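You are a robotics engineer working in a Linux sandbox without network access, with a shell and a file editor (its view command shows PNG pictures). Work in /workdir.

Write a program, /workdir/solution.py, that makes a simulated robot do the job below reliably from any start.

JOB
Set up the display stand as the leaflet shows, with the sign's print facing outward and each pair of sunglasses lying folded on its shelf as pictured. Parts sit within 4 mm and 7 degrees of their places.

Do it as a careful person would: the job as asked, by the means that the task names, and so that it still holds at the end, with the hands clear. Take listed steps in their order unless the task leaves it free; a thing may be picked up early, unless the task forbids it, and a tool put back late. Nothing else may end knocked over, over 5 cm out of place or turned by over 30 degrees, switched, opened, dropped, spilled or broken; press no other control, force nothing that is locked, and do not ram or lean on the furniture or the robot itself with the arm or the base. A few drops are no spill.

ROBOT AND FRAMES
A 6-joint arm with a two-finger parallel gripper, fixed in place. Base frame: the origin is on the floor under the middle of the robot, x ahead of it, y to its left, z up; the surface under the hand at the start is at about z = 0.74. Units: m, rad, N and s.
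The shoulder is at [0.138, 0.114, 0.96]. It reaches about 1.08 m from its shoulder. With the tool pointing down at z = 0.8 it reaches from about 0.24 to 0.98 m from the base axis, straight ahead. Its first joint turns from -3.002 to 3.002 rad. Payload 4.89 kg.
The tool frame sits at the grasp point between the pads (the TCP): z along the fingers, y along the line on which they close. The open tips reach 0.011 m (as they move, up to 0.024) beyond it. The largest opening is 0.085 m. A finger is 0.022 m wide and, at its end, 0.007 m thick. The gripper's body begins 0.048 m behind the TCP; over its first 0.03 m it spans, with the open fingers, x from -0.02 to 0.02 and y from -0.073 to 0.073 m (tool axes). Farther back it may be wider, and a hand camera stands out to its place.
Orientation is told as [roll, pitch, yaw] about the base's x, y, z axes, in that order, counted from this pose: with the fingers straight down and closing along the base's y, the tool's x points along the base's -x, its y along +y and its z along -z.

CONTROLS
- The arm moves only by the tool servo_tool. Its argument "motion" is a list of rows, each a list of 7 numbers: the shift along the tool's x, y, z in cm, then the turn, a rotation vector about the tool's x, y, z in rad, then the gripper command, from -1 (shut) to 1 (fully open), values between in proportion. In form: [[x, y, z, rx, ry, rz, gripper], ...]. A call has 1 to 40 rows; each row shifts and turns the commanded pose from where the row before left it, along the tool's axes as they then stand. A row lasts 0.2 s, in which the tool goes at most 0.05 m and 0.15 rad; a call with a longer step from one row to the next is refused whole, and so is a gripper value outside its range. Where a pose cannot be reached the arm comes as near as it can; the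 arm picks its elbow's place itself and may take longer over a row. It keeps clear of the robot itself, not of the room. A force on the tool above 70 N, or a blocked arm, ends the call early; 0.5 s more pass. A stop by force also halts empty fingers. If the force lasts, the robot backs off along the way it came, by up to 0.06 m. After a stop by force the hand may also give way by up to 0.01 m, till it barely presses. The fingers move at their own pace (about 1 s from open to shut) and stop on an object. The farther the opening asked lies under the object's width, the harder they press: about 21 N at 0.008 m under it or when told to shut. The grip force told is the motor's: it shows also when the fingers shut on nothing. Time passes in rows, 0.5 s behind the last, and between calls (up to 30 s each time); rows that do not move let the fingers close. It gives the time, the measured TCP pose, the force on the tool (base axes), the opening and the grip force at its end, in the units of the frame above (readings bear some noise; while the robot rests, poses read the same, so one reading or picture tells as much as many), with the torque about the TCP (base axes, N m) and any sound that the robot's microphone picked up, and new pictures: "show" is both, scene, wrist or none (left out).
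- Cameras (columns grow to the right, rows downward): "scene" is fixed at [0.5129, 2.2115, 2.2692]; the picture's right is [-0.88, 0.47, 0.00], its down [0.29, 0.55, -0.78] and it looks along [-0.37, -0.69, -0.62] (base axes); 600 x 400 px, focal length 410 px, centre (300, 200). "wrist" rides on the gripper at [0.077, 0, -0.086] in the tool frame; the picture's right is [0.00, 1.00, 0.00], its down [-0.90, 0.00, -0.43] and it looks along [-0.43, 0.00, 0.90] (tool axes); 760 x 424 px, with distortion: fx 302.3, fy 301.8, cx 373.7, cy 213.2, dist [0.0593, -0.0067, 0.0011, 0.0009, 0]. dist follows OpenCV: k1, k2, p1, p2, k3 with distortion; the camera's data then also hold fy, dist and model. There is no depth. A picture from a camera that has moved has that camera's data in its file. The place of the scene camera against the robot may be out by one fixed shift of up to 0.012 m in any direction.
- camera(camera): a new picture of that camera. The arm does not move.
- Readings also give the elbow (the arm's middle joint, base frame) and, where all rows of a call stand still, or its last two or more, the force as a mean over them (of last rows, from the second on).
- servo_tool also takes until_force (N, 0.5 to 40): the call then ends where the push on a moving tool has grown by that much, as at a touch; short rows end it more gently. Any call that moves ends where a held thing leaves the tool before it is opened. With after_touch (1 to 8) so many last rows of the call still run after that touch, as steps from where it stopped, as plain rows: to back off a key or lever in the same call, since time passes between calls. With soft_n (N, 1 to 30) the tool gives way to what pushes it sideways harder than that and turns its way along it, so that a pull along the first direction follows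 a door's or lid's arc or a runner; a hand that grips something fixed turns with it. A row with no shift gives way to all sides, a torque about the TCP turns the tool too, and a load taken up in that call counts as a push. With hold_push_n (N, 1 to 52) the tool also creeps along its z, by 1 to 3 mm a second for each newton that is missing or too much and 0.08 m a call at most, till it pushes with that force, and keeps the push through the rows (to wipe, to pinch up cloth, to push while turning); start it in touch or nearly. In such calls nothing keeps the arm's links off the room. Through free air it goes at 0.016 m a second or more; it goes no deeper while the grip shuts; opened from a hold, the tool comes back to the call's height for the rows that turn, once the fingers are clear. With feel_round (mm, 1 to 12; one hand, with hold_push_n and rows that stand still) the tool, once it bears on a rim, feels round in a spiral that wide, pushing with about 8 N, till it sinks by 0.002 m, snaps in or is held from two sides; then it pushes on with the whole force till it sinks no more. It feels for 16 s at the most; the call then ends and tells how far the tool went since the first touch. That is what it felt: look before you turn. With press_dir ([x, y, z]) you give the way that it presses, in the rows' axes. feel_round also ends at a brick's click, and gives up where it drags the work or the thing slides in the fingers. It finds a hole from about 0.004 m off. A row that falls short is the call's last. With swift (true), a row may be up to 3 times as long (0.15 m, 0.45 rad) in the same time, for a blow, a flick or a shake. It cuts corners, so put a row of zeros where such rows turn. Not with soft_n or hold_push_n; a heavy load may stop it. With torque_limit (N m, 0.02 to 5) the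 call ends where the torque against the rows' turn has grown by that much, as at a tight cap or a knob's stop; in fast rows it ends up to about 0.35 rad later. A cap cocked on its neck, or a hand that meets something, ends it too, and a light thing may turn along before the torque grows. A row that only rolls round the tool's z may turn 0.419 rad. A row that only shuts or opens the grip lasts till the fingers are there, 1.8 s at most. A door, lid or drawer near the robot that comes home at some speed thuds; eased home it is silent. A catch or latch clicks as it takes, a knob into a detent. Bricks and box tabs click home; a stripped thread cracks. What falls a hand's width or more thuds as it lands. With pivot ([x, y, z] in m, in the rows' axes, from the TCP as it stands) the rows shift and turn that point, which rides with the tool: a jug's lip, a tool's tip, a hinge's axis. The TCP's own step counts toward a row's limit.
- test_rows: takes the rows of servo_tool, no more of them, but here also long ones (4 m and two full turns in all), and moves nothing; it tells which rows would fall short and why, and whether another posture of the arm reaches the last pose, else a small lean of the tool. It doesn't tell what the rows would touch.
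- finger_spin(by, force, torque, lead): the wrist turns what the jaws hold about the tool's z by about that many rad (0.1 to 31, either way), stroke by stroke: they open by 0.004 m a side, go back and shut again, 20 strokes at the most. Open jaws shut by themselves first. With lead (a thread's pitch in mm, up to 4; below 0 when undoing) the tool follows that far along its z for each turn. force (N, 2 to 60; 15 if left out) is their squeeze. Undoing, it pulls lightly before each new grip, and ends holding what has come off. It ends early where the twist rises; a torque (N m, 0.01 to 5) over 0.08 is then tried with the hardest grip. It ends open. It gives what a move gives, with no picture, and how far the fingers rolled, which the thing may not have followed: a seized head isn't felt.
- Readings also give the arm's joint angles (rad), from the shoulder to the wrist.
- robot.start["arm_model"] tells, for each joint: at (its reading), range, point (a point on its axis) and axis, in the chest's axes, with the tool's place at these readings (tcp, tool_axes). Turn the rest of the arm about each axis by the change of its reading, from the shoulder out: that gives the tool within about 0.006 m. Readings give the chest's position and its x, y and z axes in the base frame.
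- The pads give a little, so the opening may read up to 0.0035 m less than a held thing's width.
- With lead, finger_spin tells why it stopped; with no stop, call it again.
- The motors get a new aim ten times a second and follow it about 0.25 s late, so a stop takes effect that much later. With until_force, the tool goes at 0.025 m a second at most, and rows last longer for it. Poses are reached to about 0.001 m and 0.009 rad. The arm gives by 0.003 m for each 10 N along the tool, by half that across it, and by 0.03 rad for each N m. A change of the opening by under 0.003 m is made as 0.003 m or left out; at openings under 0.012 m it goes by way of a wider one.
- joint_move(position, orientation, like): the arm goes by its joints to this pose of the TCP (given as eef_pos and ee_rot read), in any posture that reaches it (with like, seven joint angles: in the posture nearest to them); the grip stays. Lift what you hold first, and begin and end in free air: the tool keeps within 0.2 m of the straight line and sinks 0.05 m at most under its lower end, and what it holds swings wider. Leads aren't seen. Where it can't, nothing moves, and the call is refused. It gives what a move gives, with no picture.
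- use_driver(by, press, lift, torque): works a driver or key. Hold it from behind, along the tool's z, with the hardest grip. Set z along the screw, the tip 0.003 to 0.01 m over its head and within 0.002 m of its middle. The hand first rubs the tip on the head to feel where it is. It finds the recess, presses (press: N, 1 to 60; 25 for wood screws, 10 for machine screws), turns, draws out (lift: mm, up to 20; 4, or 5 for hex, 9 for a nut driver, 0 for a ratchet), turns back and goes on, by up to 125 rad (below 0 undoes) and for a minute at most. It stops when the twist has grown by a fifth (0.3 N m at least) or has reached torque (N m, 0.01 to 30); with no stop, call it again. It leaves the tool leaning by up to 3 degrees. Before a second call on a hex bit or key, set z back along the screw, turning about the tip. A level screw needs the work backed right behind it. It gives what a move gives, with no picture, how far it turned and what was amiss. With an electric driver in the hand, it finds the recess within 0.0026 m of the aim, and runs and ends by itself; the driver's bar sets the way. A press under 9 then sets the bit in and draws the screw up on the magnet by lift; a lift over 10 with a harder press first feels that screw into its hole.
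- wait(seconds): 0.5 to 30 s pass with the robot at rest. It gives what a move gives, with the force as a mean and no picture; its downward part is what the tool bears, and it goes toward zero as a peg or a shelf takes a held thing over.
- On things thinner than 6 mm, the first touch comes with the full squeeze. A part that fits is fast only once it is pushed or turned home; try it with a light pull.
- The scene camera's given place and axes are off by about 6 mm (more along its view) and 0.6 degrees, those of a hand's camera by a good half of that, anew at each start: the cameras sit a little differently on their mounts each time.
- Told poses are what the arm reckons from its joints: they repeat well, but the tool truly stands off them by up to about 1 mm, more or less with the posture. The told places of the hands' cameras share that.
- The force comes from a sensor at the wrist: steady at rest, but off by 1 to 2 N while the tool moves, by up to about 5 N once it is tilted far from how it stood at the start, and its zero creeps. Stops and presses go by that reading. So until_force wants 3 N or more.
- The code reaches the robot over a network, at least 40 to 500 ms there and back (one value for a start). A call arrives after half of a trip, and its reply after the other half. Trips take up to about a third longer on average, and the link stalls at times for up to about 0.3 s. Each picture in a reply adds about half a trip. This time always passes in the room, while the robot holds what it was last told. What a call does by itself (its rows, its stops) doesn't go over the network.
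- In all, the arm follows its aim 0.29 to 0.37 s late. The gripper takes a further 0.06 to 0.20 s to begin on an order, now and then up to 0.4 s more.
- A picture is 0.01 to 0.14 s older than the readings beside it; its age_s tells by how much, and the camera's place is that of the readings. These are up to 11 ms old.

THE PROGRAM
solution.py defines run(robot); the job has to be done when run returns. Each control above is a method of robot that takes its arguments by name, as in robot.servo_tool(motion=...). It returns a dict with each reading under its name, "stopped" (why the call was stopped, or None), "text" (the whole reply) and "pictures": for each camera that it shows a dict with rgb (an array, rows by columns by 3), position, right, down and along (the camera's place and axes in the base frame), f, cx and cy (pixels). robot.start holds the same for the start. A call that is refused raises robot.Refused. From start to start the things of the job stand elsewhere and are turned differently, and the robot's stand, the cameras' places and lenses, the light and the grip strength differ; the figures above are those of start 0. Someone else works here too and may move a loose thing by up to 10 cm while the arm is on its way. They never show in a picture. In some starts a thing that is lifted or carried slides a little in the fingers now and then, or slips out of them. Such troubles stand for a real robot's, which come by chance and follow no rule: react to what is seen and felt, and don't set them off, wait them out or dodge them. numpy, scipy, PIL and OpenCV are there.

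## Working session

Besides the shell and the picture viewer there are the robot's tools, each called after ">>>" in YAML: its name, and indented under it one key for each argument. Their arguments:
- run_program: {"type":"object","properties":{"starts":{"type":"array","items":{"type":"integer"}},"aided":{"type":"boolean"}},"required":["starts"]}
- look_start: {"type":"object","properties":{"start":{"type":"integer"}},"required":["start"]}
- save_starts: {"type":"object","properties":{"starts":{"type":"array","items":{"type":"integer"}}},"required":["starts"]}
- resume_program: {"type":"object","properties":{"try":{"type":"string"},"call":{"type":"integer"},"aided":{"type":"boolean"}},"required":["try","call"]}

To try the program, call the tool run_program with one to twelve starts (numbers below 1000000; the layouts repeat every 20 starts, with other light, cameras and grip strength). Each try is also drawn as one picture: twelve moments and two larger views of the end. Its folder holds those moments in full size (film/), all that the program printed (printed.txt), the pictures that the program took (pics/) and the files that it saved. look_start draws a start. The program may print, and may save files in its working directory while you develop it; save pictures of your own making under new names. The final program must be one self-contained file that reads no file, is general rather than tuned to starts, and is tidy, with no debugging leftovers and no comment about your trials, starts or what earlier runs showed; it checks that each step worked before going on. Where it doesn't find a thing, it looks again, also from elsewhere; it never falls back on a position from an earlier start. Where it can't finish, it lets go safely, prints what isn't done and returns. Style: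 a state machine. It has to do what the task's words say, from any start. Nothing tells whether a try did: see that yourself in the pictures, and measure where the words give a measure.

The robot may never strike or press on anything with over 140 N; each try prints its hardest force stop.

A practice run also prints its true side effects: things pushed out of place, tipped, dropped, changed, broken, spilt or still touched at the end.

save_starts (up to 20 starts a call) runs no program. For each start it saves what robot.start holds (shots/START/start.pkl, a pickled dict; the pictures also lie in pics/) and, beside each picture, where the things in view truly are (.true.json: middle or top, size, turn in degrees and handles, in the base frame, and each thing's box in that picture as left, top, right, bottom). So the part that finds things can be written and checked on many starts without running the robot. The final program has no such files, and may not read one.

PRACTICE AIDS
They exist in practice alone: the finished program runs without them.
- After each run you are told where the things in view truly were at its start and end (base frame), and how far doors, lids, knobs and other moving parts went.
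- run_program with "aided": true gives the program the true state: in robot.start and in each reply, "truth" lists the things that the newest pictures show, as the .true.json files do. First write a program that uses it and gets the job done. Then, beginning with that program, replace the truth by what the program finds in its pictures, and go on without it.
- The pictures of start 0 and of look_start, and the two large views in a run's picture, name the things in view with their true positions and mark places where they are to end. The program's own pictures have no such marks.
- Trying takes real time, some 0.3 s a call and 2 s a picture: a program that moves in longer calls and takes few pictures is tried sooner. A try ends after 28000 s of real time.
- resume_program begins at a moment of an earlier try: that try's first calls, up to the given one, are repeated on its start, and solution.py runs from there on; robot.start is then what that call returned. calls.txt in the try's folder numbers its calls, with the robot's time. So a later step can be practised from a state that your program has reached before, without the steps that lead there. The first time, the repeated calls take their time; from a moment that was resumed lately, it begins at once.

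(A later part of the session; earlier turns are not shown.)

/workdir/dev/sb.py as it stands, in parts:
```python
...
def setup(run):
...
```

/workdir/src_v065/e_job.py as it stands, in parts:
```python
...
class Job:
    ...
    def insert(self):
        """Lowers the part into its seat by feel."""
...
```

```bash
cd /workdir && ls && wc -l src/* && grep -n "pale" src/*.py
```

```text
dev
pics
runs
shots
solution.py
src
src_v015
src_v024
src_v026
src_v029
src_v040
src_v043
src_v054
src_v062
src_v065
start0
   167 src/a_geometry.py
   407 src/b_vision.py
   472 src/c_models.py
   138 src/d_arm.py
   786 src/e_job.py
  1970 total
src/b_vision.py:30:    """Near 0.8 on brass in any light, and the glints: small white or pale yellow patches next to brass."""
src/b_vision.py:115:        pale = ramp(red - blue, 0.23, 0.15) * (1 - full[..., 1] * (1 - full[..., 2]))
src/b_vision.py:120:            "white": np.maximum(ramp(light, 1.12, 1.28), full[..., 2]) * pale,
```

```bash
cd /workdir && sed -n 1,175p src/b_vision.py
```

```text
# ---------------------------------------------------------------- pictures

class Camera:
    """What is learnt about the hand's camera: its seat, its colour cast and how bright it shows the table."""

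    def __init__(self):
        self.mount = CAMERA_MOUNT
        self.cast = np.zeros(2)
        self.level = 135.0

    def balance(self, views):
        """Takes the table top, the commonest near-grey that is not warm, as neutral."""
        pixels = np.concatenate([view.img[::4, ::4].reshape(-1, 3) for view in views])
        pixels = pixels[(pixels.min(1) > 60) & (pixels.max(1) < 248)]
        counts, edges = np.histogramdd(tint(pixels), bins=40, range=[(-0.3, 0.1), (-0.25, 0.2)])
        peak = np.unravel_index(cv2.GaussianBlur(counts, (0, 0), 1.5).argmax(), counts.shape)
        self.cast = np.array([(edge[i] + edge[i + 1]) / 2 for edge, i in zip(edges, peak)])
        self.level = np.percentile(pixels[np.abs(tint(pixels) - self.cast).max(1) < 0.04].mean(1), 70)
        for view in views:
            view.cues.clear()


def tint(colours):
    """Red and blue against green, whatever the brightness."""
    logs = np.log(colours + 6)
    return logs[..., [0, 2]] - logs[..., 1:2]


def yellowness(img):
    """Near 0.8 on brass in any light, and the glints: small white or pale yellow patches next to brass."""
    red, green, blue = np.moveaxis(img, 2, 0)
    warm = 0.7 * red + 0.3 * green
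    share = (warm - blue) / (warm + 12)
    beside, glints = cv2.dilate(share, np.ones((5, 5))) > 0.62, np.zeros_like(share)
    for glare in (green > 215, (green > 140) & (green > 0.91 * red) & (blue < 0.75 * green)):
        _, labels, stats, _ = cv2.connectedComponentsWithStats(glare.astype(np.uint8))
        on_brass = np.bincount(labels[beside], minlength=len(stats)) > 2
        glints[(on_brass & (stats[:, cv2.CC_STAT_AREA] < 1500))[labels]] = 1
    glints = np.minimum(1.6 * cv2.GaussianBlur(glints, (0, 0), 0.8), 1)
    return share + np.maximum(0.75 - share, 0) * glints, glints


class View:
    """A picture of the hand's camera with the pose that it was taken from."""

    def __init__(self, camera, reply, load=()):
        picture = reply["pictures"]["wrist"]
        self.camera = camera
        self.tool = tool_pose(reply)
        img = cv2.GaussianBlur(np.asarray(picture["rgb"], np.float32), (0, 0), 0.7)
        yellow, self.glints = yellowness(img)
        self.layers = np.dstack([img, 160 * yellow])
        self.img = self.layers[..., :3]
        self.focal = np.array([picture["f"], picture.get("fy", picture["f"])])
        self.centre = np.array([picture["cx"], picture["cy"]])
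        self.dist = np.array(picture.get("dist", np.zeros(5)), float)
        self.size = np.array(self.img.shape[1::-1])
        self.opening = min(reply["grip_width"], MAX_OPENING)
        self.hand = [box.at(self.tool) for box in finger_boxes(self.opening)]
        self.load = [box.at(self.tool) for box in load]
        self.cues = {}

    @property
    def eye(self):
        return carry(self.tool, self.camera.mount[:3, 3])

    def project(self, points, mount=None):
        local = carry(inverse(self.tool @ (self.camera.mount if mount is None else mount)), points)
        depth = np.maximum(local[..., 2], 1e-3)
        x, y = np.clip(local[..., 0] / depth, -2, 2), np.clip(local[..., 1] / depth, -2, 2)
        k1, k2, p1, p2, k3 = self.dist
        r2 = x * x + y * y
        gain = 1 + r2 * (k1 + r2 * (k2 + r2 * k3))
        bent = [x * gain + 2 * p1 * x * y + p2 * (r2 + 2 * x * x), y * gain + p1 * (r2 + 2 * y * y) + 2 * p2 * x * y]
        return np.stack(bent, -1) * self.focal + self.centre

    def sees(self, points, blocks=()):
        """Whether each point lies in the picture and behind neither the hand nor one of the blocks."""
        pixels = self.project(points)
        seen = ((pixels > 4) & (pixels < self.size - 5)).all(-1)
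        for box in [box.grown(0.7 * MM) for box in self.hand] + list(blocks):
            seen &= ~box.hides(self.eye, points)
        return seen

    @staticmethod
    def sample(image, pixels):
        return cv2.remap(image, pixels.astype(np.float32, copy=False), None, cv2.INTER_LINEAR)

    def cover(self, boxes):
        """For each pixel, the height up to which it is accounted for by the hand or by one of (height, box)."""
        heights = np.zeros(self.img.shape[:2], np.float32)
        for height, box in sorted(boxes, key=lambda pair: pair[0]) + [(2, box) for box in self.hand + self.load]:
            pixels = self.project(box.grown(2 * MM).skin(0.015))
            pixels = pixels[(np.abs(pixels - self.centre) < 2 * self.focal).all(1)]
            if len(pixels):
                cv2.fillConvexPoly(heights, cv2.convexHull(pixels.astype(np.int32)), float(height))
        return heights

    def cue(self, name, pixels):
        """How much the pixels look like the named stuff, from 0 to 1; "not ..." gives the rest."""
        if name.startswith("not "):
            return 1 - self.cue(name[4:], pixels)
        if not self.cues:
            self._find_cues()
        return self.sample(self.cues[name], pixels) / np.float32(255)

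    def _find_cues(self):
        """Where glare fills a channel, the colour is stronger than it shows."""
        red, blue = np.moveaxis(tint(self.img) - self.camera.cast, 2, 0)
        grey, glare, full = self.img.mean(2), ramp(self.img, 225, 250), ramp(self.img, 242, 251)
        table = (np.abs(red) < 0.04) & (np.abs(blue) < 0.06) & (grey > 60) & (grey < min(1.4 * self.camera.level, 248))
        level = np.percentile(grey[table], 70) if table.mean() > 0.03 else self.camera.level
        light, brightest = grey / level, self.img.max(2) / level
        redder = red + 0.15 * glare[..., 0] * (1 - full[..., 1])
        pale = ramp(red - blue, 0.23, 0.15) * (1 - full[..., 1] * (1 - full[..., 2]))
        yellow = ramp(blue - 0.3 * glare[..., 1], -0.55, -0.85) * ramp(red + 0.1 * glare[..., 0], 0.0, 0.1)
        cues = {
            "dark": ramp(brightest, 0.62, 0.42),
            "black": ramp(cv2.erode(brightest, np.ones((4, 4), np.uint8)), 0.75, 0.5),
            "white": np.maximum(ramp(light, 1.12, 1.28), full[..., 2]) * pale,
            "walnut": ramp(red, 0.12, 0.2) * ramp(light, 1.25, 1.05) * ramp(blue, -0.8, -0.6),
            "yellow": np.maximum(yellow, self.glints),
            "pink": ramp(redder, 0.2, 0.32) * ramp(blue + 0.2 * red, 0.02, 0.12) * ramp(brightest, 0.6, 0.8),
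            "teal": ramp(red, -0.2, -0.45),
            "print": ramp(cv2.morphologyEx(np.log(grey + 10), cv2.MORPH_TOPHAT, np.ones((9, 9), np.uint8)), 0.1, 0.4),
        }
        cues.update({"near " + name: cv2.dilate(cues[name], np.ones((5, 5))) for name in ("yellow", "teal", "pink")})
        cues["table"] = ramp(np.hypot(1.6 * red, blue), 0.12, 0.07) * ramp(grey, 35, 55) * (1 - cues["white"])
        self.cues = {name: np.rint(255 * cue).astype(np.uint8) for name, cue in cues.items()}


# ---------------------------------------------------------------- fitting outlines

ANY, BRIGHTER, DARKER = (0, 0, 0, 0), (1, 1, 1, 0), (-1, -1, -1, 0)
YELLOWER, BLUER, WHITER = (0, 0, 0, 1), (0, 0, 0, -1), (1, 1, 1, -2)


class Edges:
    """Points on a thing's edges, each with the edge's way, the two faces that meet there and its shade.

    The shade is the red, green, blue and yellowness by which the thing differs from what lies beyond the edge.
    An outline edge counts only where the thing ends against the background, any other while its first face shows.
    """

    FIELDS = ("points", "ways", "faces", "others", "shades", "outline")

    def __init__(self, points, ways, faces, others, shades=ANY, outline=False):
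        self.points = np.asarray(points, float)
        self.ways, self.faces, self.others, self.shades = (
            np.broadcast_to(unit(np.asarray(v, float)), (len(points), np.shape(v)[-1]))
            for v in (ways, faces, others, shades))
        self.outline = np.broadcast_to(outline, len(self.points))

    def __add__(self, other):
        return Edges(*(np.concatenate([getattr(self, f), getattr(other, f)]) for f in self.FIELDS))

    def at(self, pose):
        turned = (vectors @ pose[:3, :3].T for vectors in (self.ways, self.faces, self.others))
        return Edges(carry(pose, self.points), *turned, self.shades, self.outline)

    def only(self, keep):
        return Edges(*(getattr(self, f)[keep] for f in self.FIELDS))


class Trace:
    """The contrast that one view shows across each visible edge point of a posed thing.

    Offsets count in pixels, or close up in the grain of the models.
    """

    STEP = 0.5
    GRAIN = 0.5 * MM

    def __init__(self, view, edges, pose, blocks, reach):
        rot = pose[:3, :3]
```

```bash
cd /workdir && cat dev/final.py && cat dev/sb.py
```

```text
"""final.py - builds solution.py without the practice notes and checks it"""
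import glob,re,ast,builtins
txt='\n\n'.join(open(f).read().rstrip('\n')+'\n' for f in sorted(glob.glob('/workdir/src/*.py')))
txt=''.join(l for l in txt.splitlines(True) if not re.match(r'\s*note\(',l))
assert 'note(' not in txt
tree=ast.parse(txt)
for n,l in enumerate(txt.split('\n'),1):
    if len(l)>120 or l!=l.rstrip(): print('long/trailing',n,l)
loads={n.id for n in ast.walk(tree) if isinstance(n,ast.Name) and isinstance(n.ctx,ast.Load)}|{n.attr for n in ast.walk(tree) if isinstance(n,ast.Attribute) and isinstance(n.ctx,ast.Load)}
for n in ast.walk(tree):
    if isinstance(n,(ast.FunctionDef,ast.ClassDef)) and n.name not in loads and not n.name.startswith('__') and n.name!='run': print('unused',n.name)
    if isinstance(n,ast.Attribute) and isinstance(n.ctx,ast.Store) and n.attr not in loads: print('unused attr',n.attr,n.lineno)
    if isinstance(n,ast.FunctionDef):
        L={m.id for m in ast.walk(n) if isinstance(m,ast.Name) and isinstance(m.ctx,ast.Load)}
        for m in ast.walk(n):
            if isinstance(m,ast.Name) and isinstance(m.ctx,ast.Store) and m.id not in L and m.id!='_': print('unused local',m.id,m.lineno)
for n in tree.body:
    if isinstance(n,ast.Assign):
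        for m in ast.walk(n):
            if isinstance(m,ast.Name) and isinstance(m.ctx,ast.Store) and m.id not in loads: print('unused const',m.id)
open('/workdir/solution.py','w').write(txt);print(txt.count('\n'),'lines')
"""sb.py SOL RUN.. : learn_camera on recorded survey views vs truth"""
import sys,pickle,time,importlib.util,numpy as np,resource
sp=importlib.util.spec_from_file_location('S',sys.argv[1] if __name__=='__main__' else '/workdir/dev/sol.py');S=importlib.util.module_from_spec(sp);sp.loader.exec_module(S)
np.set_printoptions(suppress=True,precision=2)
def setup(run):
    reps,tr=pickle.load(open(f'/workdir/dev/sv/{run}.pkl','rb'))
    class Rb: start=reps[0]
    job=S.Job(Rb());it=iter(reps[-12:])
    job.view_from=lambda pose:S.View(job.arm.camera,next(it))
    b=[t for t in tr if 'base' in t['name']][0]
    job.base.put(S.frame(b['centre'],S.turn(z=b['yaw']*S.DEG)))
    job.arm.camera.balance([S.View(job.arm.camera,r) for r in reps[:-12]])
    return job,reps,tr
def report(job,tr,Q):
    out=[]
    for p in job.parts+job.trays+[job.leaflet]:
        key='shelf' if 'shelf' in p.name else p.name.split()[0]
        tag=(key[:2]+('T' if 'tray' in p.name else ''))
        if p.pose is None: out.append(tag+' MISS');continue
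        c=[t for t in tr if key in t['name'] and ('tray' in t['name'])==('tray' in p.name) and 'arm' not in t['name'] and ('post' in t['name'])==('post' in p.name and 'shelf' not in p.name) and 'box' not in t['name']]
        if not c: out.append(tag+' ?');continue
        pos=S.carry(p.pose,[0,.0935,0]) if p is job.leaflet else p.pose[:3,3]
        t=min(c,key=lambda t:np.linalg.norm(np.array(t['centre'])-pos));per=360/p.twins
        d=np.linalg.norm((pos-t['centre'])[:2])*1e3;a=abs((S.heading(p.pose[:,0])/S.DEG-t['yaw']+per/2)%per-per/2)
        bad=d>5 or a>(12 if p in job.posts else 4)
        out.append('%s %s%s'%(tag,Q.get(p.name,''),' BAD%.0f/%.0f'%(d,a) if bad else ''))
    return '|'.join(out)
if __name__=='__main__':
  for run in sys.argv[2:]:
    job,reps,tr=setup(run);Q={}
    def note(tag,part,fit=None,*a,extra='',**k):
        if tag in('found','leaflet'): Q[part.name]='%d'%round(100*(float(extra.split()[1]) if extra else fit.quality))
    S.note=note;t=time.time()
    try: job.learn_camera()
    except StopIteration: print('relearn')
    print(run[9:].rjust(4),report(job,tr,Q),'%.0fs'%(time.time()-t),flush=True)
  print('peak',resource.getrusage(0).ru_maxrss//1024)
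```

```bash
cd /workdir && cat dev/build.sh && ls dev/sol*.py && cp dev/sol.py /tmp/sol_old.py && sed -i 's|pale = ramp(red - blue, 0.23, 0.15) \* (1 - full\[..., 1\] \* (1 - full\[..., 2\]))|washed = ramp(self.camera.level, 185, 210) * full[..., 1] * (1 - full[..., 2])\n        pale = ramp(red - blue, 0.23, 0.15) * (1 - washed)|' src/b_vision.py && sed -n 108,122p src/b_vision.py && grep -n "def ramp" -A4 src/*.py
```

```text
#!/bin/sh
# usage: build.sh [extra dev file]
cd /workdir
python3 - "$@" <<'P'
import glob,sys
txt='\n\n'.join(open(f).read().rstrip('\n')+'\n' for f in sorted(glob.glob('src/*.py')))
open('dev/sol.py','w').write(txt)
open('solution.py','w').write(txt+''.join('\n\n'+open(f).read() for f in sys.argv[1:]))
P
dev/sol.py
dev/sol_new.py
dev/sol_old.py
        """Where glare fills a channel, the colour is stronger than it shows."""
        red, blue = np.moveaxis(tint(self.img) - self.camera.cast, 2, 0)
        grey, glare, full = self.img.mean(2), ramp(self.img, 225, 250), ramp(self.img, 242, 251)
        table = (np.abs(red) < 0.04) & (np.abs(blue) < 0.06) & (grey > 60) & (grey < min(1.4 * self.camera.level, 248))
        level = np.percentile(grey[table], 70) if table.mean() > 0.03 else self.camera.level
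        light, brightest = grey / level, self.img.max(2) / level
        redder = red + 0.15 * glare[..., 0] * (1 - full[..., 1])
        washed = ramp(self.camera.level, 185, 210) * full[..., 1] * (1 - full[..., 2])
        pale = ramp(red - blue, 0.23, 0.15) * (1 - washed)
        yellow = ramp(blue - 0.3 * glare[..., 1], -0.55, -0.85) * ramp(red + 0.1 * glare[..., 0], 0.0, 0.1)
        cues = {
            "dark": ramp(brightest, 0.62, 0.42),
            "black": ramp(cv2.erode(brightest, np.ones((4, 4), np.uint8)), 0.75, 0.5),
            "white": np.maximum(ramp(light, 1.12, 1.28), full[..., 2]) * pale,
            "walnut": ramp(red, 0.12, 0.2) * ramp(light, 1.25, 1.05) * ramp(blue, -0.8, -0.6),
src/a_geometry.py:75:def ramp(values, low, high):
src/a_geometry.py-76-    return np.clip((values - low) / (high - low), 0, 1)
src/a_geometry.py-77-
src/a_geometry.py-78-
src/a_geometry.py-79-class Box:
```

```bash
cd /workdir && sh dev/build.sh && echo OLD && python3 dev/sb.py /tmp/sol_old.py 024_start26 040_start48 040_start42 043_start52 056_start200 && echo NEW && python3 dev/sb.py dev/sol.py 024_start26 040_start48 040_start42 043_start52 056_start200
```

```text
OLD
  26 sh 87|me 89|ta 85|si 80|sh 71|sh 62|sh 62|ye 70|te 81|pi 85|poT 67|saT 77|le 96 18s
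  48 sh 82|me 91|ta 78|si 80|sh 81|sh 76|sh 71|ye 73|te 78|pi 84|poT 69|saT 74|le 96 18s
  42 sh 91|me 100|ta 81|si 75|sh 79|sh 79|sh 76|ye 85|te 90|pi 85|poT 62|saT 84|le 96 16s
  52 sh 81|me 95|ta 80|si 72|sh 77|sh 76|sh 72|ye 58|te 55|pi 88|poT 69|saT 73|le 96 17s
 200 sh 62|me 91|ta 75|si 64|sh MISS|sh MISS|sh MISS|ye 46|te 75|pi MISS|poT 38|saT 40|le 89 77s
peak 409
NEW
  26 sh 87|me 89|ta 85|si 80|sh 84|sh 83|sh 80|ye 70|te 81|pi 85|poT 67|saT 77|le 96 16s
  48 sh 82|me 91|ta 78|si 80|sh 86|sh 86|sh 85|ye 73|te 78|pi 84|poT 69|saT 74|le 96 16s
  42 sh 91|me 100|ta 81|si 75|sh 72|sh 64|sh 64|ye 85|te 90|pi 85|poT 62|saT 84|le 96 16s
  52 sh 81|me 95|ta 80|si 72|sh 87|sh 86|sh 81|ye 58|te 55|pi 88|poT 69|saT 73|le 96 17s
 200 sh 62|me 91|ta 75|si 64|sh MISS|sh MISS|sh MISS|ye 46|te 75|pi MISS|poT 38|saT 40|le 89 75s
peak 407
```

```bash
cd /workdir && cat > dev/lv.py <<'E'
import sys,glob,os
sys.path.insert(0,'/workdir/dev')
import sb
for f in sorted(glob.glob('/workdir/dev/sv/*.pkl')):
    run=os.path.basename(f)[:-4]
    job,reps,tr=sb.setup(run)
    print(run[9:],round(float(job.arm.camera.level)),job.arm.camera.cast.round(2),end='; ')
E
python3 dev/lv.py
```

```text
11 128 [-0.03 -0.09]; 13 141 [-0.08 -0.02]; 14 152 [-0.04 -0.04]; 16 124 [-0.02 -0.13]; 17 145 [-0.01 -0.11]; 19 145 [-0.03 -0.11]; 30 135 [-0.08 -0.03]; 11 131 [-0.03 -0.09]; 18 155 [-0.02 -0.1 ]; 1 151 [-0.02 -0.09]; 12 118 [-0.06 -0.1 ]; 15 159 [-0.12 -0.04]; 4 121 [-0.02 -0.05]; 20 130 [-0.07 -0.05]; 21 152 [-0.08 -0.09]; 22 146 [-0.06 -0.05]; 23 138 [ 0.03 -0.13]; 24 149 [-0.06 -0.09]; 25 125 [-0.05 -0.04]; 26 145 [-0.03 -0.11]; 27 141 [-0.08 -0.05]; 28 125 [-0.13 -0.03]; 29 133 [-0.03 -0.09]; 27 141 [-0.08 -0.05]; 31 147 [-0.04 -0.1 ]; 32 146 [-0.01 -0.1 ]; 33 136 [-0.01 -0.06]; 34 150 [ 0.01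 -0.1 ]; 35 155 [-0.03 -0.08]; 36 138 [-0.01 -0.1 ]; 37 143 [-0.03 -0.09]; 38 143 [-0.02 -0.14]; 39 167 [ 0.01 -0.12]; 45 128 [-0.06 -0.08]; 46 121 [ 0.06 -0.13]; 47 135 [-0.07 -0.09]; 40 156 [-0.03 -0.08]; 41 164 [-0.09 -0.06]; 42 155 [-0.05 -0.05]; 43 140 [-0.04 -0.08]; 48 143 [-0.02 -0.1 ]; 49 135 [ 0.01 -0.11]; 50 141 [-0.02 -0.1 ]; 51 148 [-0.01 -0.11]; 52 127 [-0.01 -0.14]; 53 157 [-0.03 -0.09]; 54 156 [-0.04 -0.04]; 56 147 [-0.01 -0.06]; 55 146 [-0.06 -0.09]; 57 154 [-0.06 -0.03]; 58 147 [-0.01 -0.09]; 59 134 [-0.07 -0.08]; 60 150 [-0.02 -0.1 ]; 61 166 [-0.01 -0.1 ]; 62 150 [-0.05 -0.06]; 63 145 [-0.04 -0.1 ]; 64 147 [-0.09 -0.04]; 65 120 [-0.01 -0.1 ]; 66 170 [-0.07 -0.09]; 67 125 [-0.05 -0.1 ]; 68 139 [-0.06 -0.08]; 69 144 [-0.06 -0.08]; 200 224 [-0.01 -0.12]; 1072 110 [-0.05 -0.06]; 1078 181 [-0.03 -0.05]; 1080 160 [-0.01 -0.08]; 1092 215 [-0.01 -0.11]; 1097 163 [-0.01 -0.08]; 1099 158 [-0.04 -0.11]; 
```

```bash
cd /workdir && ls dev/sv | grep -E "10[0-9][0-9]" && python3 dev/sb.py dev/sol.py $(ls dev/sv | grep -E "start10[0-9][0-9]" | sed 's/.pkl//')
```

```text
062_start1072.pkl
062_start1078.pkl
062_start1080.pkl
062_start1092.pkl
062_start1097.pkl
062_start1099.pkl
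1072 sh 100|me 95|ta 78|si 80|sh 88|sh 84|sh 79|ye 75|te 88|pi 92|poT 84|saT 84|le 96 17s
1078 sh 77|me 92|ta 79|si 74|sh 78|sh 71|sh 71|ye 72|te 81|pi 85|poT 68|saT 79|le 90 19s
1080 sh 68|me 100|ta 82|si 68|sh 88|sh 85|sh 84|ye 68|te 82|pi 85|poT 69|saT 83|le 98 19s
1092 sh 94|me 94|ta 79|si 76|sh 80|sh 77|sh 73|ye 74|te 83|pi 89|poT 74|saT 84|le 97 20s
1097 sh 89|me 93|ta 80|si 80|sh 84|sh 82|sh 79|ye 76|te 82|pi 85|poT 73|saT 78|le 91 19s
1099 sh 91|me 100|ta 67|si 77|sh 81|sh 78|sh 74|ye 75|te 88|pi 87|poT 64|saT 66|le 91 19s
peak 399
```

```bash
cd /workdir && python3 dev/final.py && sed -n 1,170p solution.py
```

```text
1953 lines
"""Sets up the sunglasses display stand as its leaflet shows."""
from collections import Counter
from itertools import product

import cv2
import numpy as np
from scipy.optimize import least_squares
from scipy.spatial import ConvexHull
from scipy.spatial.transform import Rotation

MM = 0.001
DEG = np.pi / 180
AHEAD, LEFT, UP = np.eye(3)


# ---------------------------------------------------------------- geometry

def turn(x=0.0, y=0.0, z=0.0):
    """Rotation matrix of a rotation vector."""
    return Rotation.from_rotvec([x, y, z]).as_matrix()


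def rotvec(rot):
    return Rotation.from_matrix(rot).as_rotvec()


def frame(pos=(0, 0, 0), rot=None):
    pose = np.eye(4)
    pose[:3, 3] = pos
    if rot is not None:
        pose[:3, :3] = rot
    return pose


def inverse(pose):
    return frame(-pose[:3, :3].T @ pose[:3, 3], pose[:3, :3].T)


def carry(pose, points):
    """Points of a frame, seen from outside it."""
    return np.asarray(points, float) @ pose[:3, :3].T + pose[:3, 3]


def shifted(pose, by):
    return frame(pose[:3, 3] + by, pose[:3, :3])


def swung(pose, point, spin):
    """A pose turned about a point by a rotation vector."""
    return frame(point, turn(*spin)) @ frame(-point) @ pose


def wrap(angle):
    return (angle + np.pi) % (2 * np.pi) - np.pi


def unit(vectors):
    return vectors / np.maximum(np.linalg.norm(vectors, axis=-1, keepdims=True), 1e-12)


def heading(vector):
    return np.arctan2(vector[1], vector[0])


def slant(pose):
    """The angle by which a frame's z leans from the vertical."""
    return np.arccos(np.clip(pose[2, 2], -1, 1))


def gap(a, b):
    """Distance and angle between two poses."""
    return np.linalg.norm(a[:3, 3] - b[:3, 3]), np.linalg.norm(rotvec(a[:3, :3].T @ b[:3, :3]))


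def ramp(values, low, high):
    return np.clip((values - low) / (high - low), 0, 1)


class Box:
    """A block between two corners, given in the axes of a pose."""

    def __init__(self, low, high, pose=None):
        self.low, self.high = np.minimum(low, high).astype(float), np.maximum(low, high).astype(float)
        self.pose = np.eye(4) if pose is None else pose

    def at(self, pose):
        return Box(self.low, self.high, pose @ self.pose)

    def grown(self, by):
        return Box(self.low - by, self.high + by, self.pose)

    def corners(self):
        picks = np.array([[i & 1, i >> 1 & 1, i >> 2] for i in range(8)])
        return carry(self.pose, self.low + picks * (self.high - self.low))

    def column(self):
        """The upright block that holds this one and all that lies under it."""
        longest = np.argmax((self.high - self.low) * np.linalg.norm(self.pose[:2, :3], axis=0))
        level = frame(rot=turn(z=heading(self.pose[:, longest])))
        corners = carry(inverse(level), self.corners())
        return Box(corners.min(0) * [1, 1, 0], corners.max(0), level)

    def skin(self, step):
        """Points on the faces."""
        counts = np.ceil((self.high - self.low) / step).astype(int) + 1
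        index = np.indices(counts).reshape(3, -1).T
        index = index[((index == 0) | (index == counts - 1)).any(1)]
        return carry(self.pose, self.low + index / (counts - 1) * (self.high - self.low))

    def distance(self, points):
        """Distance of points from the block, below zero inside it."""
        local = carry(inverse(self.pose), points)
        out = np.maximum(self.low - local, local - self.high)
        return np.linalg.norm(np.maximum(out, 0), axis=-1) + np.minimum(out.max(-1), 0)

    def hides(self, eye, points):
        """Whether the block stands between the eye and each point."""
        back = inverse(self.pose)
        start = carry(back, eye)
        way = carry(back, points) - start
        way[np.abs(way) < 1e-9] = 1e-9
        a, b = (self.low - start) / way, (self.high - start) / way
        enter, leave = np.minimum(a, b).max(-1), np.maximum(a, b).min(-1)
        return (enter < leave) & (enter < 1) & (leave > 0)


def block(x, y, z):
    """A box from its three spans in millimetres."""
    low, high = np.array([x, y, z], float).T * MM
    return Box(low, high)


# ---------------------------------------------------------------- the hand

MAX_OPENING = 0.085
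FINGERS_DOWN = np.diag([-1.0, 1.0, -1.0])
CAMERA_MOUNT = frame([0.0768, 0, -0.086], turn(y=-25.43 * DEG) @ turn(z=np.pi / 2))


def tool_pose(reply):
    return frame(reply["eef_pos"], Rotation.from_euler("xyz", reply["ee_rot"]).as_matrix() @ FINGERS_DOWN)


def tip_reach(opening):
    """How far the fingertips stand beyond the tool's frame; the fingers swing on links."""
    return np.sqrt(0.05715 ** 2 - (opening / 2 - 0.0054) ** 2) - 0.0325


def finger_boxes(opening):
    """Pads, finger backs and links, in the tool's frame."""
    tip, pad = tip_reach(opening) / MM, opening / 2 / MM
    boxes = []
    for side in (1, -1):
        boxes += [block((-11, 11), (side * pad, side * (pad + 8)), (tip - 38, tip)),
                  block((-8, 8), (side * pad, side * (pad + 15)), (tip - 38, tip - 7)),
                  block((-15, 15), (side * (pad + 1), side * (pad + 24)), (tip - 52, tip - 30)),
                  block((-20, 20), (side * max(pad - 8, 3), side * max(pad + 28, 48)), (-48, tip - 42))]
    return boxes


def knuckle_box(opening):
    half = 56 + 0.2 * opening / MM
    return block((-20, 20), (-half, half), (-70, -48))


BODY_BOXES = [block((-20, 20), (-73, 73), (-100, -70)), block((-42, 42), (-46, 46), (-150, -78)),
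              block((40, 105), (-50, 50), (-135, -70)), block((-50, 50), (-50, 50), (-280, -150))]


# ---------------------------------------------------------------- pictures
```

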